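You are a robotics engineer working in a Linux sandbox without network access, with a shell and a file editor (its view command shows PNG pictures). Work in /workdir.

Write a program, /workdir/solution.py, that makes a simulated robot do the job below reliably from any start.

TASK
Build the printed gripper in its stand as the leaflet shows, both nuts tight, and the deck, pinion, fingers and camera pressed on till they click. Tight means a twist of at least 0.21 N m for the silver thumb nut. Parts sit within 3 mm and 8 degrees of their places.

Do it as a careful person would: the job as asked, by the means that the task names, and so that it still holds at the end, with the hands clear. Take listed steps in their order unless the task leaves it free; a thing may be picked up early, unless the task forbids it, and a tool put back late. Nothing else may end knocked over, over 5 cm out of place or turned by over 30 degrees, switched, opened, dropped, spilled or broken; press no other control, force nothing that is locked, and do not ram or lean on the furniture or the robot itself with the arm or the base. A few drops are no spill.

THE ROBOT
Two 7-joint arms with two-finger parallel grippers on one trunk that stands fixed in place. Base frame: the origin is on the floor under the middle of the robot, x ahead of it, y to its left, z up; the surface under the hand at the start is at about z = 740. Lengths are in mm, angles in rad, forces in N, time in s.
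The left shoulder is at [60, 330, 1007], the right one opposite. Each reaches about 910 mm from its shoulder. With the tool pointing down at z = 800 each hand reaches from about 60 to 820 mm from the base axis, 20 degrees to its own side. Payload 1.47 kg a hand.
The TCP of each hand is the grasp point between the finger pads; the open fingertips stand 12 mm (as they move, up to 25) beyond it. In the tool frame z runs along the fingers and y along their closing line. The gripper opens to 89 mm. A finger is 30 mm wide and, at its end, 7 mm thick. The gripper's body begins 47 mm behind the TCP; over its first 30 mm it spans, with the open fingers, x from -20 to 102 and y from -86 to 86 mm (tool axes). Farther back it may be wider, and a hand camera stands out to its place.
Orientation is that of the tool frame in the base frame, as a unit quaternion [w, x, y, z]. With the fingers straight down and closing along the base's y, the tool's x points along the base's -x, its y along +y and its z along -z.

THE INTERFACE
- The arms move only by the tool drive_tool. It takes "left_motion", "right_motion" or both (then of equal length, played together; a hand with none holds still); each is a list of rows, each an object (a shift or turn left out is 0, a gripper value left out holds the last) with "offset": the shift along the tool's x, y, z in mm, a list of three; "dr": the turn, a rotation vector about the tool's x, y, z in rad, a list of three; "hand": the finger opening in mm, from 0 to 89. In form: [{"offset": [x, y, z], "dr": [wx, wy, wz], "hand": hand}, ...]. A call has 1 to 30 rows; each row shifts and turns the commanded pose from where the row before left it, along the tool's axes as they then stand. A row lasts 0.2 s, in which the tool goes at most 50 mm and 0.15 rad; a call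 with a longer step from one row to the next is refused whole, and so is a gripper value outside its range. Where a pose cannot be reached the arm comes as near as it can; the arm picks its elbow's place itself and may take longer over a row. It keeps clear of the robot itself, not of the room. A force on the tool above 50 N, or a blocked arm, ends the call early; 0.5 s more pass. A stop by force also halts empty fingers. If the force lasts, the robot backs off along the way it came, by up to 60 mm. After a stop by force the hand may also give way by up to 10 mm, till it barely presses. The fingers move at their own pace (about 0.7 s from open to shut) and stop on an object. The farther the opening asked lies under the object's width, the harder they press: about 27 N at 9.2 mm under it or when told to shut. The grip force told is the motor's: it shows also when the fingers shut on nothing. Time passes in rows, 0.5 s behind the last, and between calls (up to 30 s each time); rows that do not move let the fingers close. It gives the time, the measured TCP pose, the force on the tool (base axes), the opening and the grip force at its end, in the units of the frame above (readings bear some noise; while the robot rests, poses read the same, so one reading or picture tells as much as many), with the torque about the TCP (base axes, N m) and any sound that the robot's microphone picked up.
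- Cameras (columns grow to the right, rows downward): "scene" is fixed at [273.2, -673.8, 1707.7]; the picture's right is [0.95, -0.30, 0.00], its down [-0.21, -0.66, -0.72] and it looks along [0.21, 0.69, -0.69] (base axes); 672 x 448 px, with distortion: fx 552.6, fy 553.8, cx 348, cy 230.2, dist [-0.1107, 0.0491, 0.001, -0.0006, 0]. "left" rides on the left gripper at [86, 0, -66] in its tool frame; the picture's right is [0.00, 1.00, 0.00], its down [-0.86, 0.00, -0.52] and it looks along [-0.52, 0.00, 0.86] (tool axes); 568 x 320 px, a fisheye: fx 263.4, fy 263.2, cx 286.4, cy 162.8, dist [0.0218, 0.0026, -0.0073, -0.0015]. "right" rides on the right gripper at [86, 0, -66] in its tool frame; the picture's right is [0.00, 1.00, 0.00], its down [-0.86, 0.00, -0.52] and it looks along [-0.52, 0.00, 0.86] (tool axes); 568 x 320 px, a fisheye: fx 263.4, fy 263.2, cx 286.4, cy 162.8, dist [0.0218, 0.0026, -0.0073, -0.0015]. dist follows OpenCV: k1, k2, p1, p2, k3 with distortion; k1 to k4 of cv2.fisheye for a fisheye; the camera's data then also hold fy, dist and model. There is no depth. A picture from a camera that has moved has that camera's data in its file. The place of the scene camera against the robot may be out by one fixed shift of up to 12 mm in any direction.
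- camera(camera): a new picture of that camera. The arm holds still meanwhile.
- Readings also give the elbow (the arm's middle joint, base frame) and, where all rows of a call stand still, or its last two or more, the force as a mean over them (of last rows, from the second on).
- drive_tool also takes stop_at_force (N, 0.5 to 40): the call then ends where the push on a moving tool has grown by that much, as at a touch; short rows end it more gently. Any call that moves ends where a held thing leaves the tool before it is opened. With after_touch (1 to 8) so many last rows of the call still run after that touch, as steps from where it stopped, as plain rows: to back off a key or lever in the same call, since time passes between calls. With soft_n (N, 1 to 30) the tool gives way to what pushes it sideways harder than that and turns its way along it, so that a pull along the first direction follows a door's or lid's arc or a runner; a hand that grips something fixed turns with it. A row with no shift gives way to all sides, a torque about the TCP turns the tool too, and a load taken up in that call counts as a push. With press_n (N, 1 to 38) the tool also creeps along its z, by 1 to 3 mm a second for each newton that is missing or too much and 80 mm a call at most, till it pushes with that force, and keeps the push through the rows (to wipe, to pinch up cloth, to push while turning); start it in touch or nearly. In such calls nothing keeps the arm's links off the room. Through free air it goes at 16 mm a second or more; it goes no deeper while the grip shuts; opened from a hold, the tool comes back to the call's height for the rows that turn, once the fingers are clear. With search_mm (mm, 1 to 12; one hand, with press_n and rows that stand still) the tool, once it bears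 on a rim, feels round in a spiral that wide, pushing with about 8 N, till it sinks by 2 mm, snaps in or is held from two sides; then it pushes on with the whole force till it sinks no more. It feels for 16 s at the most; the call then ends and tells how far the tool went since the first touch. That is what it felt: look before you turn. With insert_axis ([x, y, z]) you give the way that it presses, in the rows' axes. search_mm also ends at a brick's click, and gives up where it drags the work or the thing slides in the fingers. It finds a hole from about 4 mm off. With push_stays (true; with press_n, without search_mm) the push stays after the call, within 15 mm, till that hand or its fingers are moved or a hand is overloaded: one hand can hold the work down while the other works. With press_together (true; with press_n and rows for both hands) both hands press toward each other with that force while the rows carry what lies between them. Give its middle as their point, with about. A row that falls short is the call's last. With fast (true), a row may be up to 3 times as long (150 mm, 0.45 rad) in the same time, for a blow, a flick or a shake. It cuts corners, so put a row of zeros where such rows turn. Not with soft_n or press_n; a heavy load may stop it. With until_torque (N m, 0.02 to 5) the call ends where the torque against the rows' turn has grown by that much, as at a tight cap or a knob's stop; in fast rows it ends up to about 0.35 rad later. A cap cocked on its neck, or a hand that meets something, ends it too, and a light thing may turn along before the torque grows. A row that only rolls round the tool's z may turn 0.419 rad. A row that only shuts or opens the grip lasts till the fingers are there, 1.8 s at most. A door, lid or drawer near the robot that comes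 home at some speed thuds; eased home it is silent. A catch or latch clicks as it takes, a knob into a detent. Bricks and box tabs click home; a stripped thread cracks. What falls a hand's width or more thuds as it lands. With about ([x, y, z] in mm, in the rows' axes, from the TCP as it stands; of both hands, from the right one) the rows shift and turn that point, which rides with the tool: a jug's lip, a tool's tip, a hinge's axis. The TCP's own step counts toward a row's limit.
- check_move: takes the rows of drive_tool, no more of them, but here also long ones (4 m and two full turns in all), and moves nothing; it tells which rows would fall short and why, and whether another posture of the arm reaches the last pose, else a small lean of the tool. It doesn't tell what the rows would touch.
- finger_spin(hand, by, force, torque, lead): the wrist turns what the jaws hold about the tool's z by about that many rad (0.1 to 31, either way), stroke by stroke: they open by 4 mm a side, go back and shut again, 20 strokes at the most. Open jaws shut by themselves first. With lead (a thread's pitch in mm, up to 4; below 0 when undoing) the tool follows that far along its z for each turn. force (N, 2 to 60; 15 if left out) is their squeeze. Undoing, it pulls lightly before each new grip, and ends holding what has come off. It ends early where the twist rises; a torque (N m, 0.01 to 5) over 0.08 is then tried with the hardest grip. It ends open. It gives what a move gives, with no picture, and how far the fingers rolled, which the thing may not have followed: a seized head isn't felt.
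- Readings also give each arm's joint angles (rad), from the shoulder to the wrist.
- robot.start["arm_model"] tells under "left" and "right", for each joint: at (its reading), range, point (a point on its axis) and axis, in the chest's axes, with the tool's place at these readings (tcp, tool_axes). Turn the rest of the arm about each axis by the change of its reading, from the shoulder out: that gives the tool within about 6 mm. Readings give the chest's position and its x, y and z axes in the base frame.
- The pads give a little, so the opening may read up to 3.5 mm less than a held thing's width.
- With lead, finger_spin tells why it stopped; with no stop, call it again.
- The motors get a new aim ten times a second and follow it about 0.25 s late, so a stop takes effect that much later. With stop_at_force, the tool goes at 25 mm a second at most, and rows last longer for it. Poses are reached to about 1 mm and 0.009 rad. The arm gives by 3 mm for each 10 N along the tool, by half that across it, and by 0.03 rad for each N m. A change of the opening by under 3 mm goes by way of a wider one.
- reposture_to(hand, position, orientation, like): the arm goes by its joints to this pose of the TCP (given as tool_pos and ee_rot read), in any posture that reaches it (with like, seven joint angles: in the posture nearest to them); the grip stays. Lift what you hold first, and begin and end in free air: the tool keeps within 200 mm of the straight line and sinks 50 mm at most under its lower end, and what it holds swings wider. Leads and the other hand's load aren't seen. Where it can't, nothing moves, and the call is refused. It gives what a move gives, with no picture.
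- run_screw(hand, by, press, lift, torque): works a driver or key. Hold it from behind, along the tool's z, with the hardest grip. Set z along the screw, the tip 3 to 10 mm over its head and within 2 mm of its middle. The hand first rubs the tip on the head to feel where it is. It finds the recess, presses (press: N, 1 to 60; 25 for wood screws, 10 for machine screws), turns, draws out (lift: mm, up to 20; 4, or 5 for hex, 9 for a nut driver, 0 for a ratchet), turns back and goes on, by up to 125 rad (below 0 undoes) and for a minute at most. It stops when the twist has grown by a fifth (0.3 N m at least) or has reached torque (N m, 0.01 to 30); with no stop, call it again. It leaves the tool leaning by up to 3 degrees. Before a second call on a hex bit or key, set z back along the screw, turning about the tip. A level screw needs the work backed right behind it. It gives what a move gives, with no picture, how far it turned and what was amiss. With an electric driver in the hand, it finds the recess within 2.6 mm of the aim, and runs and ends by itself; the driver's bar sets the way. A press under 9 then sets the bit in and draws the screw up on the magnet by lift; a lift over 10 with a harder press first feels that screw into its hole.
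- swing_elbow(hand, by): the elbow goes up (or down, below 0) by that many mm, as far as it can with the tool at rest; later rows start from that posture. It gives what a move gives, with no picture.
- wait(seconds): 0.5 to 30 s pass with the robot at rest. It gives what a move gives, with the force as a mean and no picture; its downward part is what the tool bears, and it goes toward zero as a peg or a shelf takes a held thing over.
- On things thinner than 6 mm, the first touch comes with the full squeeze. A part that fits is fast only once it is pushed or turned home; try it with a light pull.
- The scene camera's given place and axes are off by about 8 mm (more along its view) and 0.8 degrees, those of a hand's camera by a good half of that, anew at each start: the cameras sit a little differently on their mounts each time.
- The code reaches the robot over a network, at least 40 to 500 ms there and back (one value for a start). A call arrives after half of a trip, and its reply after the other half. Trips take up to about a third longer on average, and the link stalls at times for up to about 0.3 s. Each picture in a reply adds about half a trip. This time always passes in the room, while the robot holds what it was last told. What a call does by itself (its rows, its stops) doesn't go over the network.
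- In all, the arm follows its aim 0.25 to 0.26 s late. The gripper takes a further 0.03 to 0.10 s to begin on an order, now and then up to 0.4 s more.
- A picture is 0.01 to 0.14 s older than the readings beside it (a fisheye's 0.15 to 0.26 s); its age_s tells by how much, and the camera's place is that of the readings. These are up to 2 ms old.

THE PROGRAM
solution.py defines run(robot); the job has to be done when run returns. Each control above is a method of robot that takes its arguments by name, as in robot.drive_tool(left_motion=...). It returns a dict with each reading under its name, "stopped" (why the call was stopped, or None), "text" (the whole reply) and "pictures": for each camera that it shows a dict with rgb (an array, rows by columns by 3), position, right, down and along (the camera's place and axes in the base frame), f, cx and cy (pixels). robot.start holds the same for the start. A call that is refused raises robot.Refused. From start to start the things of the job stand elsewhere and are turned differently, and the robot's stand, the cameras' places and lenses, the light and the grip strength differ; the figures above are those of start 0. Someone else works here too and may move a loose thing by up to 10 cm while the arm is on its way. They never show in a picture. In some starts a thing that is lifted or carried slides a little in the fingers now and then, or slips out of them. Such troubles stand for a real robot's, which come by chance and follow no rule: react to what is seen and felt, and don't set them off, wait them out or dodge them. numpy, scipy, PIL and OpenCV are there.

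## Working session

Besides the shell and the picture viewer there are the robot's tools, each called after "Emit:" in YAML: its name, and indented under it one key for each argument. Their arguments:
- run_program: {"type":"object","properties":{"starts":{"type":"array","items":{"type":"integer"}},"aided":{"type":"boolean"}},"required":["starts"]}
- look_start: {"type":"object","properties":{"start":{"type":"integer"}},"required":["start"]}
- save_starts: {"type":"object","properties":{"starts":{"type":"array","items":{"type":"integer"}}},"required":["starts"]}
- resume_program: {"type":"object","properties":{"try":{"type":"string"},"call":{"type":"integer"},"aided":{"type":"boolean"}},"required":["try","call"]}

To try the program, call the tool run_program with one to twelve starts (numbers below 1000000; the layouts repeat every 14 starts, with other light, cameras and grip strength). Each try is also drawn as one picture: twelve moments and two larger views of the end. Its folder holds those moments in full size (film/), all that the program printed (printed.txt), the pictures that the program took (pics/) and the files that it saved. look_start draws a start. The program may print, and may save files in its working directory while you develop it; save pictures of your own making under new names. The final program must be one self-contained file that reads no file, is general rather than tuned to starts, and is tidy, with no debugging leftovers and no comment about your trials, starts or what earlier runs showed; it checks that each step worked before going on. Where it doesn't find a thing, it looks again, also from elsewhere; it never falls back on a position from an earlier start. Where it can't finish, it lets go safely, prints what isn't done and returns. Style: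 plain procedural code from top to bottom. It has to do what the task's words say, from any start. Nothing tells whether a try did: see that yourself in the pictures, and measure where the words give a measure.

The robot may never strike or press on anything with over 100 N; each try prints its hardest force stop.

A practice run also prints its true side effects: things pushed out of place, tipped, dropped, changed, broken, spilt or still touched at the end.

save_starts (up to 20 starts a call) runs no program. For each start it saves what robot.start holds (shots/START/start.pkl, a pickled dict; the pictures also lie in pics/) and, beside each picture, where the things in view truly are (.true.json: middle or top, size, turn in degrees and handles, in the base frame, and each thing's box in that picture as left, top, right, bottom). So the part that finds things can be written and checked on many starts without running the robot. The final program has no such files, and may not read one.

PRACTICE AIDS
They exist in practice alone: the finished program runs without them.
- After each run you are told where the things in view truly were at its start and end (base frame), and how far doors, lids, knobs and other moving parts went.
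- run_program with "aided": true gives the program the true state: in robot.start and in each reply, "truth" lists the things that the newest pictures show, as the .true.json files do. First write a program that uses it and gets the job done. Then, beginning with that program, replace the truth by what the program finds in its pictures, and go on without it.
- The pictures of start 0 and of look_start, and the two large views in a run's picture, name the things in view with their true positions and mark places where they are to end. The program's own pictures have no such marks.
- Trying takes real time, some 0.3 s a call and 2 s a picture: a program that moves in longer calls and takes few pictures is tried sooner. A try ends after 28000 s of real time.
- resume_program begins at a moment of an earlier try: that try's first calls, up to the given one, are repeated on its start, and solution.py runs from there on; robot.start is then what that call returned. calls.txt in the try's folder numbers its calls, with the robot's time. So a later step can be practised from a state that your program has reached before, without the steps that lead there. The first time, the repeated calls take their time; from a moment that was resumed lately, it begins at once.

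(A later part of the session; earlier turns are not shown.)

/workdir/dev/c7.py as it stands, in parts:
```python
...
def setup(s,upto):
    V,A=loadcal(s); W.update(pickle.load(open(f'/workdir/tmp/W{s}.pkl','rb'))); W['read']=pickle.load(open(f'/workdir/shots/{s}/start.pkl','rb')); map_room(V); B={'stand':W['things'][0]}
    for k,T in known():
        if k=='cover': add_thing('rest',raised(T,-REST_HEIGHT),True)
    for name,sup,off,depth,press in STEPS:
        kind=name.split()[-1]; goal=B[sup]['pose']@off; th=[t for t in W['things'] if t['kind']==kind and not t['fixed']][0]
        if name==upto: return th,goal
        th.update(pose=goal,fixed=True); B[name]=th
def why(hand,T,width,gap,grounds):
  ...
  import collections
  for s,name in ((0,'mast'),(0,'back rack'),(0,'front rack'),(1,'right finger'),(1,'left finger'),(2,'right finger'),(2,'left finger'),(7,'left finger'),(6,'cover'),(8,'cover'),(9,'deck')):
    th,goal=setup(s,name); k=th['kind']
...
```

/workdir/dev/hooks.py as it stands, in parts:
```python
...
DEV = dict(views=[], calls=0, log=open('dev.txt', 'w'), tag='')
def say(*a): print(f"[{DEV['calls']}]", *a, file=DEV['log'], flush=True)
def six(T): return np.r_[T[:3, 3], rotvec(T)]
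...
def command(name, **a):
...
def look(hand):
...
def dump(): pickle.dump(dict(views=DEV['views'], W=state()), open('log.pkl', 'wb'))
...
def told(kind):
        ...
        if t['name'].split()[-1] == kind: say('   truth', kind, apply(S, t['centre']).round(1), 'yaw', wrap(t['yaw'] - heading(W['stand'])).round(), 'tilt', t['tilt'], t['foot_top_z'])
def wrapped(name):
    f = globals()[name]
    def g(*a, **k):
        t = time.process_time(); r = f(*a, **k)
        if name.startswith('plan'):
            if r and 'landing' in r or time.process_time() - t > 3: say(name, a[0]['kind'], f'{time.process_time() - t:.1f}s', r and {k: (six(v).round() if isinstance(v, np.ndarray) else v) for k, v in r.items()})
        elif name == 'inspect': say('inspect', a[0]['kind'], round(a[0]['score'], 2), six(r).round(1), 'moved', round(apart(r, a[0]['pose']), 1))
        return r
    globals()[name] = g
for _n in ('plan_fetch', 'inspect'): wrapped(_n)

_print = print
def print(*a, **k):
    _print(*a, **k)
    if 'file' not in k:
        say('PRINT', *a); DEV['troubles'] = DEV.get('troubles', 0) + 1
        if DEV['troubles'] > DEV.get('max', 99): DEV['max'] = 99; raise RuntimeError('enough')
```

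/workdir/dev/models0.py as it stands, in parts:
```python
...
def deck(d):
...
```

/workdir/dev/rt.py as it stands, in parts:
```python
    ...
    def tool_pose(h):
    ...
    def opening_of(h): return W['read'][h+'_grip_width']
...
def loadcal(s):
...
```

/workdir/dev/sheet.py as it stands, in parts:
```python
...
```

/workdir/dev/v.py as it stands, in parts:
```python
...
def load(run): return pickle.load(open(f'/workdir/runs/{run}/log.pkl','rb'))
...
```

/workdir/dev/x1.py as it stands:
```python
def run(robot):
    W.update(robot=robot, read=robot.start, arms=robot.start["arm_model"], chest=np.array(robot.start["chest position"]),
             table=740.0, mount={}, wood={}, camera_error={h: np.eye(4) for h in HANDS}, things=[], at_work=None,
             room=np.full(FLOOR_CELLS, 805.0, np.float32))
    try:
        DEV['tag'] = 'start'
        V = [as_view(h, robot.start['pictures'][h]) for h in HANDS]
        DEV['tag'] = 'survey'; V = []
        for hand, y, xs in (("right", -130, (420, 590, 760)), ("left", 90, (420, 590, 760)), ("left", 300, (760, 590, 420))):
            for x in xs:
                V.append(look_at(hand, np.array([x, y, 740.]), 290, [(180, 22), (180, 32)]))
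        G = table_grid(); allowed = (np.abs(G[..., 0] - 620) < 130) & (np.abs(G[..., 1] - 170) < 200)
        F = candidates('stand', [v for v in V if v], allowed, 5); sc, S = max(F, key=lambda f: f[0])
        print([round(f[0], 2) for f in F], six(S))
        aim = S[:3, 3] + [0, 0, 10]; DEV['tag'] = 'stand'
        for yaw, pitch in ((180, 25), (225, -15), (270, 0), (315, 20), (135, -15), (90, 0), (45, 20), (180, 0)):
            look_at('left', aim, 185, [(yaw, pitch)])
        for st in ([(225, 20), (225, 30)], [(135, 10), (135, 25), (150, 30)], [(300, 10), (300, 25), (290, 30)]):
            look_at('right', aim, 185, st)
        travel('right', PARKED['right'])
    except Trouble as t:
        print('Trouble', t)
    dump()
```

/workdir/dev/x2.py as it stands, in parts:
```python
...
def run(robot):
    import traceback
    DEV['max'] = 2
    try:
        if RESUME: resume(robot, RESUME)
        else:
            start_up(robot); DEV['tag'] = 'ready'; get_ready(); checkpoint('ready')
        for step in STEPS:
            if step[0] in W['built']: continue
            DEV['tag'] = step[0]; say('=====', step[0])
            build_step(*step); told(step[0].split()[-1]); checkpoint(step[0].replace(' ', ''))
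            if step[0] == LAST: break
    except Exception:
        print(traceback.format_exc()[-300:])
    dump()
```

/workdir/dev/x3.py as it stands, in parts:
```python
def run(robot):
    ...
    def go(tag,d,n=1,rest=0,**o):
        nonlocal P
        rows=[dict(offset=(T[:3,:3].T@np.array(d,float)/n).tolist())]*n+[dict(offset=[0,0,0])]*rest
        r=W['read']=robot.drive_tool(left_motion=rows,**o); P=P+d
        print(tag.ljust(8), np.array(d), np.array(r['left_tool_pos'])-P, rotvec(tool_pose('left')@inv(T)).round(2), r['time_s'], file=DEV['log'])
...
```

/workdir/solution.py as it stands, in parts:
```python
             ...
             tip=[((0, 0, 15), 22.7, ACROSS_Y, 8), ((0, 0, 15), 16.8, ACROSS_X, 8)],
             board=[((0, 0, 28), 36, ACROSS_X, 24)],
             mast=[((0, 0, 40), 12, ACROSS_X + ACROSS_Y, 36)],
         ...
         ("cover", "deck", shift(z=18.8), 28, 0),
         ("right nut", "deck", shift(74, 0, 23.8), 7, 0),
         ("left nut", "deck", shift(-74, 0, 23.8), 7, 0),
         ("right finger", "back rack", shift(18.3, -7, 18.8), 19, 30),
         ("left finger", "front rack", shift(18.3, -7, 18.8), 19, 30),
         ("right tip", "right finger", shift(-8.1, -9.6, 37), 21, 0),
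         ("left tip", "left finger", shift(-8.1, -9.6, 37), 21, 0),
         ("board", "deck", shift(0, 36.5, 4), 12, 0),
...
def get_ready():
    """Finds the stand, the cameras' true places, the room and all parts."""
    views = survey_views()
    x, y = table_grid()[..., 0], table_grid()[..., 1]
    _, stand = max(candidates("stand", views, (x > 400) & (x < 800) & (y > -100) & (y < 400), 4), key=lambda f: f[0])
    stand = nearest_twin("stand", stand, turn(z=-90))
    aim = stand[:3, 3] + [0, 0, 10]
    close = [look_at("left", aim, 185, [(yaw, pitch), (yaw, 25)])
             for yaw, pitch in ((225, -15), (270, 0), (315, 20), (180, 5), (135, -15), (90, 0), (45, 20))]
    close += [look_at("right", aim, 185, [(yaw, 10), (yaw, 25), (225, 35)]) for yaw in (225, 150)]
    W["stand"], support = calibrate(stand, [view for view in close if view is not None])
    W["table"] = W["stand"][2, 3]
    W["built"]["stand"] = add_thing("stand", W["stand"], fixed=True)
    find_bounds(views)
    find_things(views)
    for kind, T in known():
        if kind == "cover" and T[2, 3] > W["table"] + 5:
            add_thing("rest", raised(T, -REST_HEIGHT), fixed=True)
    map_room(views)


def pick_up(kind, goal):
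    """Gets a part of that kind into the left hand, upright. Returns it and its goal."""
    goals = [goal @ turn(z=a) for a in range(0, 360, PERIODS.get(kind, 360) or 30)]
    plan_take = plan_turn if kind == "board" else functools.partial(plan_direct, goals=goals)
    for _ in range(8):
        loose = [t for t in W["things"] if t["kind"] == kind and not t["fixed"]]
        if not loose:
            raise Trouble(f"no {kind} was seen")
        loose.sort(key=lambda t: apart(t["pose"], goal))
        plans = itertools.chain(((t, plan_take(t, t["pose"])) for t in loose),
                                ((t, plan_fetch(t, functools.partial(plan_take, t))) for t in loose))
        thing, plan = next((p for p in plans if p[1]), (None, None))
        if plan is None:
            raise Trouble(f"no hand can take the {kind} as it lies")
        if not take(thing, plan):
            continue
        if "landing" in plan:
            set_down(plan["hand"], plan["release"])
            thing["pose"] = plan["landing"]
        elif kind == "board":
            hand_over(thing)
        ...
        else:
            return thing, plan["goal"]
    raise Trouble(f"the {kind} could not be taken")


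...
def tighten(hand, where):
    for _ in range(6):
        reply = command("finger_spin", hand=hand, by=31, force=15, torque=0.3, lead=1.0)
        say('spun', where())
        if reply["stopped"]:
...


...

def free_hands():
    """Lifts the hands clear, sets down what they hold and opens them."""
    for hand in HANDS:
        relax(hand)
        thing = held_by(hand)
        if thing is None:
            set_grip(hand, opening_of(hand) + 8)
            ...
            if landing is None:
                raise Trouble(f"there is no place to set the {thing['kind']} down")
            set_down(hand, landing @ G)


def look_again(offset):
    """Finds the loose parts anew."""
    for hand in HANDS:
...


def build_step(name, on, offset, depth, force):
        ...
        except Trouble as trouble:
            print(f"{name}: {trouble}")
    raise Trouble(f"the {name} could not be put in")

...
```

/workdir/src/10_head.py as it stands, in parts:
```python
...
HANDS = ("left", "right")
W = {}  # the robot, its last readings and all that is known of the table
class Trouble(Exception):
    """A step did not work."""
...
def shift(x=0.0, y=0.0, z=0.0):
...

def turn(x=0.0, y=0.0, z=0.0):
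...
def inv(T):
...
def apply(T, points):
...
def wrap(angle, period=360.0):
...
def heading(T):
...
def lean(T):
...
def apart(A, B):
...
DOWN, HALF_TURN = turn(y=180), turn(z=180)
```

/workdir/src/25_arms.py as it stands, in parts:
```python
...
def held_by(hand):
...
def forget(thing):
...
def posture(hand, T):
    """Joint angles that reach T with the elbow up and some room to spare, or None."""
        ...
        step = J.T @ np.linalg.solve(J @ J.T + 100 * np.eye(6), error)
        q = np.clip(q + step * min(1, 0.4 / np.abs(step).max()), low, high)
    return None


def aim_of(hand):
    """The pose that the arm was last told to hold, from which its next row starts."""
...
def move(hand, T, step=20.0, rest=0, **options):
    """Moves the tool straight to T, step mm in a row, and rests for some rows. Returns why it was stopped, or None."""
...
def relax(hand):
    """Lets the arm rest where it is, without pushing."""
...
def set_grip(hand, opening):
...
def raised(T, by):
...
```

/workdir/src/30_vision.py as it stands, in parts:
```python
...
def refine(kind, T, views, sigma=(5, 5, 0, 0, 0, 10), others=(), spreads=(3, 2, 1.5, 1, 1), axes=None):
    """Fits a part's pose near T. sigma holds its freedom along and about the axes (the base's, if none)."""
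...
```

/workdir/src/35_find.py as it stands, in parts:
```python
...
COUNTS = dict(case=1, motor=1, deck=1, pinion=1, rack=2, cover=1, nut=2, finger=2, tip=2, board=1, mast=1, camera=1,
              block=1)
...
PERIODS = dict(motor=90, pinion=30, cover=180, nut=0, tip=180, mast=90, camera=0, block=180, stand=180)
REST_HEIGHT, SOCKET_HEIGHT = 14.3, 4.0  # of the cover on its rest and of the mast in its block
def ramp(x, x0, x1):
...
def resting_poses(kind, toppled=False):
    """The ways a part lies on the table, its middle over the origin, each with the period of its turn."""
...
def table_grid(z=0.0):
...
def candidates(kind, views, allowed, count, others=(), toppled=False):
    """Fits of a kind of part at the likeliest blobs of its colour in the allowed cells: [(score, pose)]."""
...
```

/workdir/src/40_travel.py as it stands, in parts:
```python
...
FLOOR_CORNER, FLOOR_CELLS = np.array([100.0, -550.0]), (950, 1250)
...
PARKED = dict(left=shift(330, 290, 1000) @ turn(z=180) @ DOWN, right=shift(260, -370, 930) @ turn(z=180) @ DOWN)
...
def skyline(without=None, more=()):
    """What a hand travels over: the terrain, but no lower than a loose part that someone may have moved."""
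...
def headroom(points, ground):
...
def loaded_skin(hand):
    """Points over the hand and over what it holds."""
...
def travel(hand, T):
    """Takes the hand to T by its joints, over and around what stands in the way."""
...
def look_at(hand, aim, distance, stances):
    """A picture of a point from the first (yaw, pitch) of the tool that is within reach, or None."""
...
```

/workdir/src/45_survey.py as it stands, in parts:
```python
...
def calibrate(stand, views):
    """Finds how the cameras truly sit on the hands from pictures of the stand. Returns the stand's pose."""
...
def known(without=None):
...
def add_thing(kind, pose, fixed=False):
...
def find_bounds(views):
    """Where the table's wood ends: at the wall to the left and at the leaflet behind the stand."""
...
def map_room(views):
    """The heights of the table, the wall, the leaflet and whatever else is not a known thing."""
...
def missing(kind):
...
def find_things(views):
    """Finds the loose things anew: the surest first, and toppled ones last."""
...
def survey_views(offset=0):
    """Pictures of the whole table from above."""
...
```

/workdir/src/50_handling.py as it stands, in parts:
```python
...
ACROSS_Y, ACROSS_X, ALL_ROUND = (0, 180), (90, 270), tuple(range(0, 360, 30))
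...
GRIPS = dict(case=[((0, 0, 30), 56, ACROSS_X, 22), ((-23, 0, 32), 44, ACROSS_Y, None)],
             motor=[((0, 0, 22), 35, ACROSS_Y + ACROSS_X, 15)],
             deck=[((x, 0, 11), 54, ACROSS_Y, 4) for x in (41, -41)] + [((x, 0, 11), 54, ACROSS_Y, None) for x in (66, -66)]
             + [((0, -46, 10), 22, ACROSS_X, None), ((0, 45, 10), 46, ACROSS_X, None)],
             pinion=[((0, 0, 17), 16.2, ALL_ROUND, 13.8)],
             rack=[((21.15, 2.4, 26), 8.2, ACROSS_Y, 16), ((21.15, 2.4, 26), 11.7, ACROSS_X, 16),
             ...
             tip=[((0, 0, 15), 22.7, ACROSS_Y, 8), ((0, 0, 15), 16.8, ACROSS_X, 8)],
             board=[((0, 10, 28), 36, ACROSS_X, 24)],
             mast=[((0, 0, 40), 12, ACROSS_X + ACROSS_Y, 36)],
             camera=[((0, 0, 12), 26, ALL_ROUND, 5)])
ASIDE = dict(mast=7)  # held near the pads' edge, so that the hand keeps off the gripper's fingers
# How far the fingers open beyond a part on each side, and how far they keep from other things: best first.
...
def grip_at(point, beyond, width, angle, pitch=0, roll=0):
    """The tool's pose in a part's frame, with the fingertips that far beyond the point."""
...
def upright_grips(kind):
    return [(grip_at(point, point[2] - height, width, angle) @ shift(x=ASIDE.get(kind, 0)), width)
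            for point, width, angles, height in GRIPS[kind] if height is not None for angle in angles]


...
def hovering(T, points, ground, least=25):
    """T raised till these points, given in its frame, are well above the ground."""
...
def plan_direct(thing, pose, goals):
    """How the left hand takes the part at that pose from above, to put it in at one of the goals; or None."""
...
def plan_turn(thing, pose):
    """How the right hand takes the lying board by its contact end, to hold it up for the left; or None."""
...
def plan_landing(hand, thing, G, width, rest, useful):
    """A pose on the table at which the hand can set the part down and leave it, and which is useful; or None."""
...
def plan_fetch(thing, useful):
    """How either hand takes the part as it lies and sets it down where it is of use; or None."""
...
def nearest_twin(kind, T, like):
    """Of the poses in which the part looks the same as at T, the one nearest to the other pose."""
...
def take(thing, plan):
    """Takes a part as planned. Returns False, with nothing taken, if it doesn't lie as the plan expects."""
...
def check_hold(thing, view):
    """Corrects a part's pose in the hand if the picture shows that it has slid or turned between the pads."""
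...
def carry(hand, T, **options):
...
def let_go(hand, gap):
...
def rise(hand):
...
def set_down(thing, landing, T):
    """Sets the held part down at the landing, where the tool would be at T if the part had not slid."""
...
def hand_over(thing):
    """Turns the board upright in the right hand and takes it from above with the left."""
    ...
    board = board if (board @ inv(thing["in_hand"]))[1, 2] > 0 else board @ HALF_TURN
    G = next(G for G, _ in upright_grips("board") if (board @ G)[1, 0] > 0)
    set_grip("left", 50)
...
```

```bash
cd /workdir; sed -i '/^    DBG(fits)$/d' src/50_handling.py; cat > src/60_build.py <<'E'

# ---------------------------------------------------------------- building

# The leaflet's steps: the part, what it sits on and where, and the height over its seat at which it can first touch.
STEPS = (("case", "stand", shift(z=8), 8),
         ("motor", "case", shift(z=5), 43),
         ("deck", "case", shift(z=42), 23),
         ("pinion", "deck", shift(z=6.2), 17),
         ("back rack", "deck", shift(9, 16.5, 6.2), 13),
         ("front rack", "deck", HALF_TURN @ shift(9, 16.5, 6.2), 13),
         ("cover", "deck", shift(z=18.8), 26),
         ("right nut", "deck", shift(74, 0, 23.8), 7),
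         ("left nut", "deck", shift(-74, 0, 23.8), 7),
         ("right finger", "back rack", shift(18.3, -7, 22), 16),
         ("left finger", "front rack", shift(18.3, -7, 22), 16),
         ("right tip", "right finger", shift(-8.1, -9.6, 35.7), 23),
         ("left tip", "left finger", shift(-8.1, -9.6, 35.7), 23),
         ("board", "deck", shift(0, 36.5, 3.3), 13),
         ("mast", "deck", shift(0, -38.1, 3.3), 13),
         ("camera", "mast", shift(z=49.5), 10))
CLICKING = ("deck", "pinion", "finger", "camera")
WOBBLY = ("rack", "finger", "mast")
NUT_TORQUE, NUT_PITCH = 0.3, 1.0


def kind_of(name):
    return name.split()[-1]


def loose_parts(kind):
    return [t for t in W["things"] if t["kind"] == kind and not t["fixed"] and not t["hand"]]


def get_ready():
    """Finds the stand, the cameras' true places, the room and all parts."""
    views = survey_views()
    x, y = table_grid()[..., 0], table_grid()[..., 1]
    _, stand = max(candidates("stand", views, (x > 400) & (x < 800) & (y > -100) & (y < 400), 4), key=lambda f: f[0])
    stand = nearest_twin("stand", stand, turn(z=-90))
    aim = stand[:3, 3] + [0, 0, 10]
    close = [look_at("left", aim, 185, [(yaw, pitch), (yaw, 25)])
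             for yaw, pitch in ((225, -15), (270, 0), (315, 20), (180, 5), (135, -15), (90, 0), (45, 20))]
    close += [look_at("right", aim, 185, [(yaw, 10), (yaw, 25), (225, 35)]) for yaw in (225, 150)]
    W["stand"], support = calibrate(stand, [view for view in close if view is not None])
    W["table"] = W["stand"][2, 3]
    W["built"]["stand"] = add_thing("stand", W["stand"], fixed=True)
    find_bounds(views)
    find_things(views)
    for kind, T in known():
        if kind == "cover" and T[2, 3] > W["table"] + 5:
            add_thing("rest", raised(T, -REST_HEIGHT), fixed=True)
    map_room(views)


def plan_use(goal, thing, pose):
    """How a part that lies at that pose is taken for its goal; or None."""
    if thing["kind"] == "board":
        return plan_turn(thing, pose)
    return plan_direct(thing, pose, [goal @ turn(z=a) for a in range(0, 360, PERIODS.get(thing["kind"], 360) or 30)])


def plan_ahead(index, thing, pose):
    """The same for a later step, with the gripper built up to there."""
    things, goals = W["things"], dict(stand=W["stand"])
    for name, on, offset, _ in STEPS:
        goals[name] = goals[on] @ offset
    used_up = {kind_of(s[0]) for s in STEPS[:index]} - {thing["kind"]}
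    W["things"] = [t for t in things if t["kind"] not in used_up]
    for name, *_ in STEPS[:index]:
        add_thing(kind_of(name), goals[name], fixed=True)
    plan = plan_use(goals[STEPS[index][0]], thing, pose)
    W["things"] = things
    return plan


def make_room():
    """Moves aside the parts near the stand that would be out of the hands' reach once the deck is on."""
    for kind, index in {kind_of(s[0]): i for i, s in enumerate(STEPS) if i > 2}.items():
        for thing in loose_parts(kind):
            useful = functools.partial(plan_ahead, index, thing)
            for _ in range(3):
                in_the_way = apart(thing["pose"], W["stand"]) < 170 and not useful(thing["pose"])
                plan = plan_fetch(thing, useful) if in_the_way else None
                if plan and take(thing, plan):
                    set_down(thing, plan["landing"], plan["release"])
                elif not plan:
                    break


def pick_up(kind, goal):
    """Gets a part of that kind into the left hand, upright. Returns it and its goal."""
    for _ in range(8):
        loose = sorted(loose_parts(kind), key=lambda t: apart(t["pose"], goal))
        if not loose:
            raise Trouble(f"no {kind} was seen")
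        plans = itertools.chain(((t, plan_use(goal, t, t["pose"])) for t in loose),
                                ((t, plan_fetch(t, functools.partial(plan_use, goal, t))) for t in loose))
        thing, plan = next((p for p in plans if p[1]), (None, None))
        if plan is None:
            raise Trouble(f"no hand can take the {kind} as it lies")
        if not take(thing, plan):
            continue
        if "landing" in plan:
            set_down(thing, plan["landing"], plan["release"])
        elif kind == "board":
            hand_over(thing)
            return thing, goal
        else:
            return thing, plan["goal"]
    raise Trouble(f"the {kind} could not be taken")


def line_up(thing, support, offset, depth):
    """Holds the part over its place and looks at both. Returns the part's goal as that picture has it."""
    goal = support["pose"] @ offset
    travel("left", hovering(goal @ inv(thing["in_hand"]), loaded_skin("left"), skyline(), depth + 30))
    view = look("left")
    check_hold(thing, view)
    others = known(support) + [(thing["kind"], view["tool"] @ thing["in_hand"])]
    freedom = (1, 1, 0, 1, 1, 0.5) if support["kind"] in WOBBLY else (0.5, 0.5, 0, 0, 0, 0.3)
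    T, fit = refine(support["kind"], support["pose"], [view], freedom, others, (3, 2, 1.5, 1, 1))
    if fit < 0.4:
        return goal
    mouth = apply(T @ offset, [0, 0, depth]) - apply(goal, [0, 0, depth])
    return shift(*mouth[:2]) @ goal @ turn(z=wrap(heading(T) - heading(support["pose"])))


def off_seat(thing, goal):
    """From its goal to where the held part is."""
    return (tool_pose("left") @ thing["in_hand"] - goal)[:3, 3]


def press(force):
    """Presses straight down with the left hand, giving way to the sides, and takes the load off again."""
    command("drive_tool", left_motion=[dict(offset=[0, 0, 0])] * 7, press_n=force, soft_n=2)
    relax("left")


def push_home(thing, goal, depth):
    """Pushes a part that bears on something while it keeps sinking, and harder only once it is well in."""
    kind = thing["kind"]
    forces = [6, 10] if kind == "deck" else [10, 20, 30] if kind in CLICKING else [10, 20]
    while forces:
        off = off_seat(thing, goal)
        home = "snap" in W["heard"] if kind in CLICKING else off[2] < 1
        if home or np.hypot(*off[:2]) > 3.5 or off[2] < -3 or (forces[0] > 10 and off[2] > min(depth - 3, 6)):
            return
        press(forces[0])
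        if off[2] - off_seat(thing, goal)[2] < 2:
            forces.pop(0)


def feel_in(thing, goal, depth):
    """Lowers the held part into its place, aiming anew while it lands on the rim. Tells whether it is in."""
    spots = np.mgrid[-3:3.1:0.25, -3:3.1:0.25].transpose(1, 2, 0)
    chance = np.exp(-0.5 * np.linalg.norm(spots, axis=2) ** 2)
    for _ in range(4):
        aim = spots[np.unravel_index(ndimage.gaussian_filter(chance, 2).argmax(), chance.shape)]
        T = shift(*aim) @ goal @ inv(thing["in_hand"])
        carry("left", raised(T, depth + 4), step=4, stop_at_force=5)
        W["heard"] = ""
        move("left", raised(T, -5), step=max(1.0, (depth + 9) / 29), stop_at_force=5)
        landed = off_seat(thing, goal)
        if thing["kind"] == "nut":
            if np.hypot(*landed[:2]) < 0.7 and 3 < landed[2] < 7.5:
                return True
        else:
            push_home(thing, goal, depth)
            off = off_seat(thing, goal)
            if np.hypot(*off[:2]) < 3.5 and -4 < off[2] < (4.5 if thing["kind"] == "deck" else 2.5):
                return True
            chance *= 0.1 + ramp(np.linalg.norm(spots - landed[:2], axis=2), 0.3, 1.5)
        carry("left", raised(aim_of("left"), max(0, depth + 4 - off_seat(thing, goal)[2])), step=4)
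    return False


def press_deck(deck):
    """Presses the deck down over the case's pegs with the fingertips till it clicks."""
    set_grip("left", 40)
    grips = [deck["pose"] @ grip_at((0, 0, 18.8), 0, 40, angle) for angle in ACROSS_X]
    T = min(grips, key=lambda T: abs(wrap(heading(T) - heading(tool_pose("left")))))
    travel("left", raised(T, 35))
    carry("left", raised(T, 8), step=4, stop_at_force=5)
    move("left", raised(T, -8), step=1, stop_at_force=5)
    for force in (10, 20, 30):
        if "snap" not in W["heard"]:
            press(force)
    rise("left")


def tighten():
    """Spins the nut between the left hand's fingers down its stud. Tells whether it ran down and came tight."""
    rolled = 0.0
    for _ in range(5):
        reply = command("finger_spin", hand="left", by=31, force=15, torque=NUT_TORQUE, lead=NUT_PITCH)
        rolled += reply["fingers rolled"]
        if reply["stopped"]:
            break
    relax("left")
    return "rose to the torque" in str(reply["stopped"]) and rolled > 20


def seen_at(thing, goal, view):
    """The pose of a built-in part near its goal, and how well it fits the picture."""
    freedom = (1, 1, 1, 1, 1, 2 * (PERIODS.get(thing["kind"]) != 0))
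    T, fit = refine(thing["kind"], goal, [view], freedom, known(thing))
    U, _ = refine(thing["kind"], goal, [view], (1, 1, 0, 0, 0, freedom[5]), known(thing))
    return U, fit * (np.linalg.norm((T - goal)[:3, 3]) < 3.5)


def put_in(thing, goal, support, depth):
    """Puts the part that the left hand holds in its place, and checks that it sits there."""
    kind, offset = thing["kind"], inv(support["pose"]) @ goal
    for _ in range(3):
        goal = line_up(thing, support, offset, depth)
        if feel_in(thing, goal, depth):
            break
    else:
        raise Trouble(f"the {kind} did not go in")
    let_go("left", 3.5)
    thing.update(pose=goal, fixed=True)
    fast = tighten() if kind == "nut" else True
    rise("left")
    if kind == "deck" and "snap" not in W["heard"]:
        press_deck(thing)
    fast = "snap" in W["heard"] if kind in CLICKING else fast
    thing["pose"], fit = seen_at(thing, goal, look("left"))
    if fit < 0.3:
        forget(thing)
        raise Trouble(f"the {kind} is not seen in its place")
    thing["fast"] = fast


def start_up(robot):
    W.update(robot=robot, read=robot.start, arms=robot.start["arm_model"], chest=np.array(robot.start["chest position"]),
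             table=740.0, room=np.full(FLOOR_CELLS, 805.0, np.float32), things=[], built={}, wood={}, aim={}, heard="",
             at_work=None, bias={hand: np.zeros(3) for hand in HANDS}, camera_error={hand: np.eye(4) for hand in HANDS})


def free_hands():
    """Lifts the hands clear, sets down what they hold and opens them."""
    for hand in HANDS:
        relax(hand)
        thing = held_by(hand)
        if thing is None:
            set_grip(hand, opening_of(hand) + 8)
        if headroom(apply(tool_pose(hand), loaded_skin(hand)), skyline()) < 15:
            rise(hand)
        if thing is not None:
            G = inv(thing["in_hand"])
            rests = resting_poses(thing["kind"])[:1] + resting_poses(thing["kind"], True) + [(np.eye(4), 360)]
            landings = (plan_landing(hand, thing, G, thing["width"], rest, lambda P: True) for rest, _ in rests)
            landing = next((P for P in landings if P is not None), None)
            if landing is None:
                raise Trouble(f"there is no place to set the {thing['kind']} down")
            set_down(thing, landing, landing @ G)


def look_again(offset):
    """Finds the loose parts anew."""
    for hand in HANDS:
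        set_grip(hand, 89)
    find_things(survey_views(offset))


def build_step(name, on, offset, depth):
    """Does one step of the leaflet. After any trouble it looks at the table anew and starts the step over."""
    for attempt in range(5):
        try:
            if attempt:
                free_hands()
                look_again(30 * (attempt % 2))
            if name == "deck":
                make_room()
            support = W["built"][on]
            thing, goal = pick_up(kind_of(name), support["pose"] @ offset)
            put_in(thing, goal, support, depth)
            W["built"][name] = thing
            return
        except Trouble as trouble:
            print(f"{name}: {trouble}")
    raise Trouble(f"the {name} could not be put in")


def run(robot):
    start_up(robot)
    try:
        get_ready()
        for step in STEPS:
            build_step(*step)
    except Trouble as trouble:
        print(f"Stopped: {trouble}.")
    try:
        free_hands()
        for hand in HANDS:
            travel(hand, PARKED[hand])
    except Trouble as trouble:
        print(f"While clearing the hands: {trouble}.")
    undone = [name for name, *_ in STEPS if not W["built"].get(name, {}).get("fast")]
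    print("Not done: " + ", ".join(undone) + "." if undone else "The gripper is built.")
E
python3 - <<'E'
p='/workdir/dev/hooks.py'; s=open(p).read()
i=s.index('def wrapped(name):'); j=s.index('_print = print')
s=s[:i]+'''def wrapped(name):
    f = globals()[name]
    def g(*a, **k):
        t = time.process_time(); before = a[0].get('in_hand') if a and isinstance(a[0], dict) else None
        r = f(*a, **k); t = time.process_time() - t
        if name == 'plan_fetch': say(name, a[0]['kind'], f'{t:.0f}s', r and (r['hand'], 'tilt', round(lean(a[0]['pose'] @ r['grip'] @ DOWN)), 'w', r['width'], 'to', r['landing'][:2, 3].round()))
        elif name == 'inspect': say('inspect', a[0]['kind'], round(a[0]['score'], 2), r[:2, 3].round(), 'lean', round(lean(r)), 'moved', round(apart(r, a[0]['pose']), 1))
        elif name == 'check_hold' and before is not a[0]['in_hand']: say('SLID', a[0]['kind'], six(shift(z=-15) @ a[0]['in_hand'] @ inv(before) @ shift(z=15)).round(1))
        elif name == 'line_up': say('line_up', six(inv(a[1]['pose'] @ a[2]) @ r)[[0, 1, 5]].round(1))
        elif name == 'seen_at': say('seen_at', six(inv(a[1]) @ r[0])[[0, 1, 5]].round(1), round(r[1], 2))
        elif name == 'off_seat' and DEV.get('off') != DEV['calls']: DEV['off'] = DEV['calls']; say('off', r.round(1))
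        elif name == 'find_things': say('found', f'{t:.0f}s', [(x['kind'], x['pose'][:2, 3].round().tolist(), round(lean(x['pose'])), round(float(x['score']), 2)) for x in W['things'] if not x['fixed'] and not x['hand']], 'missing', [k for k in COUNTS if missing(k)])
        elif name == 'tighten': say('tighten', r)
        return r
    globals()[name] = g
for _n in ('plan_fetch', 'inspect', 'check_hold', 'line_up', 'seen_at', 'off_seat', 'find_things', 'tighten'): wrapped(_n)

'''+s[j:]
s=s.replace('''        say('PRINT', *a); DEV''','''        say('PRINT', *a); say('  TRUTH', [(t['name'].split()[-1], t['centre'], t['tilt']) for t in DEV.get('truth', []) if t['name'].split()[-1] == DEV['tag'].split()[-1]]); DEV''')
open(p,'w').write(s)
p='/workdir/dev/x2.py'; s=open(p).read()
s=s.replace("DEV['max'] = 2","DEV['max'] = MAX").replace("LAST = ","MAX = 6\nLAST = ",1)
s=s.replace('''    except Exception:
        print(traceback.format_exc()[-300:])
''','''        free_hands()
        for hand in HANDS: travel(hand, PARKED[hand])
        print('undone', [name for name, *_ in STEPS if not W["built"].get(name, {}).get("fast")])
    except Exception:
        DEV['max'] = 99; print(traceback.format_exc()[-400:])
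''').replace("told(step[0].split()[-1]);","told(step[0].split()[-1]); dump();")
open(p,'w').write(s)
E
cat dev/x2.py; cat > dev/c8.py <<'E'
"""offline: make_room + plan of every step on the 12 surveyed layouts"""
from rt import *
import rt,time,sys
def fake_take(thing,plan): return True
def fake_down(thing,landing,T): print('   moved early',thing['kind'],thing['pose'][:2,3].round(),'->',landing[:2,3].round()); thing['pose']=landing
rt.take=fake_take; rt.set_down=fake_down
for s in map(int,sys.argv[1:]):
    V,A=loadcal(s); W.update(pickle.load(open(f'/workdir/tmp/W{s}.pkl','rb'))); W['read']=pickle.load(open(f'/workdir/shots/{s}/start.pkl','rb')); map_room(V); B={'stand':W['things'][0]}
    for k,T in known():
        if k=='cover': add_thing('rest',raised(T,-REST_HEIGHT),True)
    out=[]; t0=time.time()
    for name,sup,off,depth in STEPS:
        kind=kind_of(name); goal=B[sup]['pose']@off
        if name=='deck': t=time.time(); make_room(); out.append(f'room{time.time()-t:.0f}s')
        L=sorted(loose_parts(kind),key=lambda t:apart(t['pose'],goal))
        th,p=next((p for p in itertools.chain(((t,plan_use(goal,t,t['pose'])) for t in L),((t,plan_fetch(t,functools.partial(plan_use,goal,t))) for t in L)) if p[1]),(L[0],None))
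        out.append(kind+(':NONE' if p is None else ':f'+p['hand'][0] if 'landing' in p else ''))
        th.update(pose=goal,fixed=True); B[name]=th
    print(s,*out,f'{time.time()-t0:.0f}s',flush=True)
E
cd dev; (python3 c8.py 0 1 2 3 4 5 > /tmp/o0 2>&1 &); python3 c8.py 6 7 8 9 10 11; sleep 20; cat /tmp/o0
```

```text
RESUME = '/workdir/runs/017_start3/state_214_cover.pkl.gz'
MAX = 6
LAST = 'camera'
def run(robot):
    import traceback
    DEV['max'] = MAX
    try:
        if RESUME: resume(robot, RESUME)
        else:
            start_up(robot); DEV['tag'] = 'ready'; get_ready(); checkpoint('ready')
        for step in STEPS:
            if step[0] in W['built']: continue
            DEV['tag'] = step[0]; say('=====', step[0])
            build_step(*step); told(step[0].split()[-1]); dump(); checkpoint(step[0].replace(' ', ''))
            if step[0] == LAST: break
        free_hands()
        for hand in HANDS: travel(hand, PARKED[hand])
        print('undone', [name for name, *_ in STEPS if not W["built"].get(name, {}).get("fast")])
    except Exception:
        DEV['max'] = 99; print(traceback.format_exc()[-400:])
    dump()
6 case motor room1s deck pinion rack rack cover:fl nut nut finger finger tip tip board mast:fr camera 5s
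   moved early finger [693. 140.] -> [430.  20.]
7 case motor room2s deck pinion rack rack cover:fl nut nut:fr finger finger tip tip board mast:fr camera 9s
   moved early nut [616. 135.] -> [490.  20.]
8 case motor room2s deck pinion:fl rack rack cover:fl nut nut finger finger tip tip board:fl mast:NONE camera 36s
   moved early board [636. 246.] -> [473. -10.]
9 case motor room1s deck:fl pinion rack rack cover nut nut finger finger:fr tip tip board mast:fr camera 7s
10 case motor room0s deck pinion:fl rack rack cover nut nut:fl finger finger:fl tip tip board:fl mast:NONE camera 32s
   moved early rack [653.  29.] -> [490. -80.]
   moved early nut [719.  21.] -> [470. 100.]
11 case motor room8s deck pinion rack rack cover:NONE nut nut:fr finger finger:fr tip tip board mast:fr camera 16s
   moved early rack [559.  37.] -> [390.  -0.]
   moved early cover [757. 125.] -> [ 370. -220.]
0 case motor room3s deck pinion rack rack cover nut nut finger finger tip tip board mast:fr camera 6s
   moved early rack [655.  69.] -> [410.  60.]
   moved early cover [748. 121.] -> [ 370. -160.]
   moved early tip [665. 210.] -> [370.   0.]
1 case motor room4s deck pinion rack rack cover nut nut:fr finger finger:fr tip tip board mast:fr camera 9s
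2 case motor:fl room27s deck pinion rack rack cover nut nut finger finger:fr tip tip board mast:NONE camera 53s
3 case motor room0s deck pinion rack rack cover:fl nut nut:fr finger finger:fr tip tip board mast:fr camera:fr 10s
   moved early rack [590.  23.] -> [390.  20.]
   moved early cover [752.  86.] -> [ 370. -220.]
   moved early camera [649.  52.] -> [450. 100.]
4 case motor room4s deck pinion rack rack cover nut nut finger finger tip:fr tip:fr board:fr mast camera 9s
   moved early nut [721.  42.] -> [450.   0.]
   moved early board [638. 287.] -> [527. -50.]
5 case motor room5s deck pinion rack rack cover:fl nut nut finger finger tip:fr tip:fr board mast:fr camera 10s
```

```bash
cd /workdir/dev; sed -i 's/for name,sup,off,depth,press in STEPS/for name,sup,off,depth in STEPS/; s/for s,name in ((0,.mast.).*/for s,name in ((2,"mast"),(8,"mast"),(10,"mast"),(3,"mast"),(11,"cover"),(0,"cover"),(3,"board")):/' c7.py; python3 c7.py
```

```text
2 mast [661.  83.] 9.0
  goal ['grasp ik 0', 'hand -8 at [  7. -13.  25.]', 'hand -8 at [ 7. 13. 25.]', 'hand -2 at [  8. -32. -23.]']
  src ['ok', 'ok', 'ok', 'ok']
   left [('ok', 322), ('grasp ik ', 172), ('hand -25 ', 39), ('hand -24 ', 24), ('hand -23 ', 20), ('hand -31 ', 20)]
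   right [('grasp ik ', 245), ('ok', 238), ('hand -25 ', 39), ('hand -24 ', 24), ('hand -23 ', 20), ('hand -31 ', 20)]
8 mast [715. -78.] 55.0
  goal ['grasp ik 0', 'hand -8 at [  7. -16.  25.]', 'hand -8 at [ 7. 13. 25.]', 'hand -2 at [  8. -32. -23.]']
  src ['grasp ik 0', 'grasp ik 0', 'grasp ik 0', 'grasp ik 0']
   left [('grasp ik ', 393), ('ok', 85), ('hand -25 ', 32), ('hand -23 ', 23), ('hand -30 ', 20), ('hand -31 ', 20)]
   right [('grasp ik ', 250), ('ok', 228), ('hand -25 ', 32), ('hand -23 ', 23), ('hand -30 ', 20), ('hand -31 ', 20)]
10 mast [691. -61.] -1.0
  goal ['grasp ik 0', 'hand -8 at [  7. -16.  25.]', 'hand -8 at [ 7. 13. 25.]', 'hand -2 at [  8. -32. -23.]']
  src ['grasp ik 0', 'grasp ik 0', 'grasp ik 0', 'grasp ik 0']
   left [('grasp ik ', 333), ('ok', 212), ('hand -25 ', 26), ('hand -30 ', 16), ('hand -31 ', 16), ('hand -24 ', 12)]
   right [('ok', 276), ('grasp ik ', 269), ('hand -25 ', 26), ('hand -30 ', 16), ('hand -31 ', 16), ('hand -24 ', 12)]
3 mast [ 762. -112.] 69.0
  goal ['ok', 'hand -8 at [ 16. -16.  25.]', 'hand -8 at [ 7. 16. 25.]', 'hand -2 at [  8. -40. -23.]']
  src ['grasp ik 0', 'grasp ik 0', 'grasp ik 0', 'grasp ik 0']
   left [('grasp ik ', 454), ('ok', 69), ('hand -25 ', 31), ('hand -24 ', 25), ('hand -31 ', 23), ('hand -23 ', 22)]
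   right [('grasp ik ', 256), ('ok', 249), ('hand -25 ', 31), ('hand -24 ', 25), ('hand -31 ', 23), ('hand -23 ', 22)]
11 cover [800. 100.] 74.0
  goal ['ok', 'ok']
  src ['grasp ik 0', 'grasp ik 0']
   left [('grasp ik ', 138), ('hand -1 a', 78), ('hand -3 a', 68), ('hand -4 a', 60), ('hand -6 a', 60), ('hand -23 ', 46)]
   right [('grasp ik ', 138), ('hand -1 a', 78), ('hand -3 a', 68), ('hand -4 a', 60), ('hand -6 a', 60), ('hand -23 ', 46)]
0 cover [757. 125.] 92.0
  goal ['ok', 'ok']
  src ['grasp ik 0', 'grasp ik 0']
   left [('hand -1 a', 78), ('grasp ik ', 77), ('hand -3 a', 67), ('hand -6 a', 64), ('hand -4 a', 60), ('ok', 51)]
   right [('grasp ik ', 138), ('hand -1 a', 78), ('hand -3 a', 67), ('hand -6 a', 64), ('hand -4 a', 60), ('hand -23 ', 49)]
3 board [674. -27.] 171.0
  goal ['ok', 'ok']
  src ['hand -93 at [109. -14. -98.]', 'hand -88 at [ -8.  72. -40.]']
   left [('ok', 48), ('grasp ik ', 48), ('hand -1 a', 21), ('hand -3 a', 17), ('hand -0 a', 16), ('hand -8 a', 12)]
   right [('ok', 60), ('grasp ik ', 30), ('hand -1 a', 21), ('hand -3 a', 17), ('hand -0 a', 16), ('hand -8 a', 12)]
```

```bash
cd /workdir/dev; cat > /tmp/a.py <<'E'
import sys; sys.path.insert(0,'/workdir/dev')
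from c7 import *
th,goal=setup(2,'mast'); print(np.array(W['arms']['left']['range']).T, goal[:3,3])
G=upright_grips('mast')[0][0]
for a in range(-30,31,5):
    T=goal@G@turn(z=a); print(a,round(heading(T)),posture('left',T))
E
python3 /tmp/a.py
```

```text
[[-3.05 -2.02 -3.05 -0.05 -3.05 -1.66 -3.05]
 [ 3.05  2.06  3.05  3.16  3.05  3.11  3.05]] [565.79 239.71 793.49]
-30 -150 [ 0.18  0.26  0.    2.06  0.    0.83 -2.44]
-25 -155 [ 0.18  0.26  0.    2.06  0.    0.83 -2.53]
-20 -160 [ 0.18  0.26  0.    2.06  0.    0.83 -2.61]
-15 -165 [ 0.18  0.26  0.    2.06  0.    0.83 -2.7 ]
-10 -170 [ 0.18  0.26  0.    2.06  0.    0.83 -2.79]
-5 -175 [ 0.18  0.26  0.    2.06  0.    0.83 -2.88]
0 180 None
5 175 None
10 170 None
15 165 None
20 160 None
25 155 [0.18 0.26 0.   2.06 0.   0.83 2.88]
30 150 [0.18 0.26 0.   2.06 0.   0.83 2.8 ]
```

```bash
cd /workdir; python3 - <<'E'
p='src/50_handling.py'; s=open(p).read()
s=s.replace("board=[((0, 10, 28), 36, ACROSS_X, 24)],","board=[((0, 0, 28), 36, ACROSS_X, 24)],")
s=s.replace("ASIDE = dict(mast=7)  # held near the pads' edge, so that the hand keeps off the gripper's fingers","ASIDE = dict(board=(10, -10), mast=(7, -7))  # held near the pads' edge, to keep the hand off the gripper's fingers")
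s=s.replace('''    return [(grip_at(point, point[2] - height, width, angle) @ shift(x=ASIDE.get(kind, 0)), width)
            for point, width, angles, height in GRIPS[kind] if height is not None for angle in angles]''','''    return [(grip_at(point, point[2] - height, width, angle) @ shift(x=aside), width)
            for point, width, angles, height in GRIPS[kind] if height is not None
            for angle, aside in itertools.product(angles, ASIDE.get(kind, [0]))]''')
s=s.replace('if (board @ G)[1, 0] > 0)','if (board @ G)[1, 0] > 0 and G[1, 3] > 0)')
open(p,'w').write(s)
p='src/25_arms.py'; s=open(p).read()
s=s.replace('''        q = np.clip(q + step * min(1, 0.4 / np.abs(step).max()), low, high)
''','''        q = np.clip(q + step * min(1, 0.4 / np.abs(step).max()), low, high)
        if not low[6] < q[6] < high[6] and np.linalg.norm(error[:3]) < 20:  # the elbow makes up for the wrist's stop
            low[2], high[2], low[6], high[6] = -0.5, 0.5, q[6], q[6]
''')
open(p,'w').write(s)
p='src/60_build.py'; s=open(p).read()
s=s.replace('W["stand"]) < 170','W["stand"]) < 220')
open(p,'w').write(s)
E
cd dev; python3 /tmp/a.py;  (python3 c8.py 0 1 2 3 4 5 > /tmp/o0 2>&1 &); python3 c8.py 6 7 8 9 10 11; sleep 15; cat /tmp/o0
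```

```text
[[-3.05 -2.02 -3.05 -0.05 -3.05 -1.66 -3.05]
 [ 3.05  2.06  3.05  3.16  3.05  3.11  3.05]] [565.79 239.71 793.49]
-30 -150 [ 0.18  0.26  0.    2.06  0.    0.83 -2.44]
-25 -155 [ 0.18  0.26  0.    2.06  0.    0.83 -2.53]
-20 -160 [ 0.18  0.26  0.    2.06  0.    0.83 -2.61]
-15 -165 [ 0.18  0.26  0.    2.06  0.    0.83 -2.7 ]
-10 -170 [ 0.18  0.26  0.    2.06  0.    0.83 -2.79]
-5 -175 [ 0.18  0.26  0.    2.06  0.    0.83 -2.88]
0 180 [ 0.15  0.26  0.03  2.05 -0.01  0.83 -2.95]
5 175 [-0.17  0.28  0.37  2.05 -0.13  0.83 -2.95]
10 170 None
15 165 [ 0.56  0.28 -0.4   2.05  0.15  0.83  2.95]
20 160 [ 0.24  0.26 -0.06  2.05  0.02  0.83  2.95]
25 155 [0.18 0.26 0.   2.06 0.   0.83 2.88]
30 150 [0.18 0.26 0.   2.06 0.   0.83 2.8 ]
   moved early cover [780. 110.] -> [ 370. -220.]
6 case motor room2s deck pinion rack rack cover nut nut finger finger tip tip board mast:fr camera 5s
   moved early cover [785.  89.] -> [ 370. -220.]
   moved early finger [693. 140.] -> [430.  20.]
7 case motor room4s deck pinion rack rack cover nut nut:fr finger finger tip tip board mast:fr camera 9s
   moved early cover [785. 216.] -> [370. -40.]
   moved early nut [616. 135.] -> [490.  20.]
8 case motor room5s deck pinion:fl rack rack cover nut nut finger finger tip tip board:NONE mast:fr camera 10s
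   moved early board [636. 246.] -> [473. -10.]
9 case motor room2s deck:fl pinion rack rack cover nut nut finger finger:fr tip tip board mast:fr camera 9s
10 case motor room0s deck pinion:fl rack rack cover nut nut:fl finger finger:fl tip tip board:NONE mast:fr camera 7s
   moved early rack [653.  29.] -> [490. -80.]
   moved early nut [719.  21.] -> [470. 100.]
11 case motor room7s deck pinion rack rack cover:NONE nut nut:fr finger finger:fr tip tip board mast:fr camera 13s
   moved early rack [559.  37.] -> [390.  -0.]
   moved early cover [757. 125.] -> [ 370. -220.]
0 case motor room3s deck pinion rack rack cover nut nut finger finger tip tip board mast:fr camera 6s
   moved early rack [655.  69.] -> [410.  60.]
   moved early cover [748. 121.] -> [ 370. -160.]
   moved early tip [665. 210.] -> [370.   0.]
1 case motor room3s deck pinion rack rack cover nut nut:fr finger finger:fr tip tip board mast:fr camera 9s
2 case motor:fl room1s deck pinion rack rack cover nut nut finger finger:fr tip tip board mast camera 6s
   moved early cover [782.  95.] -> [430. -40.]
3 case motor room2s deck pinion rack rack cover nut nut:fr finger finger:fr tip tip board mast:fr camera:fr 9s
   moved early rack [590.  23.] -> [390.  20.]
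   moved early cover [752.  86.] -> [ 370. -220.]
   moved early camera [649.  52.] -> [450. 100.]
4 case motor room5s deck pinion rack rack cover nut nut finger finger tip:fr tip:fr board:NONE mast camera 9s
   moved early cover [789. 105.] -> [430. -80.]
   moved early nut [721.  42.] -> [530. -60.]
   moved early tip [714. -42.] -> [610. -80.]
   moved early board [638. 287.] -> [ 547. -130.]
5 case motor room7s deck pinion rack rack cover nut nut finger finger tip tip:fr board mast:fr camera 9s
```

```bash
cd /workdir/dev; sed -i 's/for s,name in ((2,"mast").*/for s,name in ((4,"board"),(8,"board"),(10,"board")):/' c7.py; cat >> c7.py <<'E'
    print('  turn',[why('right',th['pose']@grip_at((0,0,2),5.2,36,90,90)@turn(z=a),36,3.5,g) for a in (0,180)], [(k2,int(apart(T,th['pose']))) for k2,T in known(th) if apart(T,th['pose'])<130])
E
python3 c7.py; cat c6.py | tail -20
```

```text
4 board [777. -31.] 1.0
  goal ['hand -61 at [ 16. -28.  24.]', 'ok', 'ok', 'hand -61 at [-16.  28.  24.]']
  src ['hand -112 at [109. -14. -98.]', 'hand -92 at [109. -14. -98.]', 'hand -40 at [ -57.  -25. -119.]', 'hand -60 at [ -57.  -25. -119.]']
   left [('hand -10 ', 17), ('hand -13 ', 16), ('hand -21 ', 13), ('hand -7 a', 12), ('hand -24 ', 11), ('hand -8 a', 11)]
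   right [('hand -10 ', 17), ('hand -13 ', 16), ('hand -21 ', 13), ('hand -7 a', 12), ('hand -24 ', 11), ('hand -8 a', 11)]
  turn ['hand 0 at [  8. -72. -33.]', 'hand 0 at [ -8.  72. -33.]'] [('block', 119), ('mast', 120), ('rest', 119)]
8 board [722.  87.] 40.0
  goal ['hand -61 at [ 16. -28.  24.]', 'ok', 'ok', 'hand -61 at [-16.  28.  24.]']
  src ['hand -230 at [  38.  -52. -185.]', 'hand -210 at [  38.  -52. -185.]', 'hand -210 at [ -38.   52. -185.]', 'hand -230 at [ -38.   52. -185.]']
   left [('hand -11 ', 21), ('hand -13 ', 21), ('hand -6 a', 19), ('hand -8 a', 18), ('hand -10 ', 18), ('hand -9 a', 17)]
   right [('hand -11 ', 21), ('hand -13 ', 21), ('hand -6 a', 19), ('hand -8 a', 18), ('hand -10 ', 18), ('hand -9 a', 17)]
  turn ['grasp ik 0', 'grasp ik 0'] [('camera', 85)]
10 board [644. -54.] -75.0
  goal ['hand -61 at [ 16. -28.  24.]', 'ok', 'ok', 'hand -61 at [-16.  28.  24.]']
  src ['hand -113 at [ 29. -52. -60.]', 'hand -93 at [ 29. -52. -60.]', 'hand -93 at [-29.  52. -60.]', 'hand -113 at [-29.  52. -60.]']
   left [('hand -26 ', 18), ('hand -29 ', 14), ('hand -47 ', 12), ('hand -49 ', 12), ('hand -28 ', 10), ('hand -38 ', 10)]
   right [('hand -26 ', 18), ('hand -29 ', 14), ('hand -47 ', 12), ('hand -49 ', 12), ('hand -28 ', 10), ('hand -38 ', 10)]
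  turn ['hand -21 at [ -8. -72. -33.]', 'hand -21 at [ -8.  65. -33.]'] [('mast', 47), ('block', 48)]
from rt import *
import time,sys
for s in range(int(sys.argv[1]),12,2):
    V,A=loadcal(s); W.update(pickle.load(open(f'/workdir/tmp/W{s}.pkl','rb'))); W['read']=pickle.load(open(f'/workdir/shots/{s}/start.pkl','rb')); map_room(V); B={'stand':W['things'][0]}; o=[]; t0=time.time()
    for k,T in known():
        if k=='cover': add_thing('rest',raised(T,-REST_HEIGHT),True)
    for name,sup,off,depth,press in STEPS:
        kind=name.split()[-1]; goal=B[sup]['pose']@off; goals=[goal@turn(z=a) for a in range(0,360,PERIODS.get(kind,360) or 30)]
        th=[t for t in W['things'] if t['kind']==kind and not t['fixed']][0]; t=time.time()
        if kind!='board':
            p=plan_direct(th,th['pose'],goals)
            if p:
                if p['gap']<6: o.append(f"{kind} gap{p['gap']}")
            else:
                p=plan_fetch(th,lambda P:plan_direct(th,P,goals) is not None)
                o.append(f"{kind.upper()} NONE {th['pose'][:2,3].round()}" if p is None else f"{kind} {p['hand'][0]} tilt{lean(th['pose']@p['grip']@DOWN):.0f} roll{np.degrees(np.arcsin((th['pose']@p['grip'])[2,1])):.0f} g{p['gap']}"+(f" {time.time()-t:.0f}s" if time.time()-t>3 else ''))
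        print(s,name,o[-1:],round(time.time()-t,1),file=sys.stderr,flush=True)
        th.update(pose=goal,fixed=True); B[name]=th
    print(s,f'{time.time()-t0:.0f}s','; '.join(o),flush=True)
```

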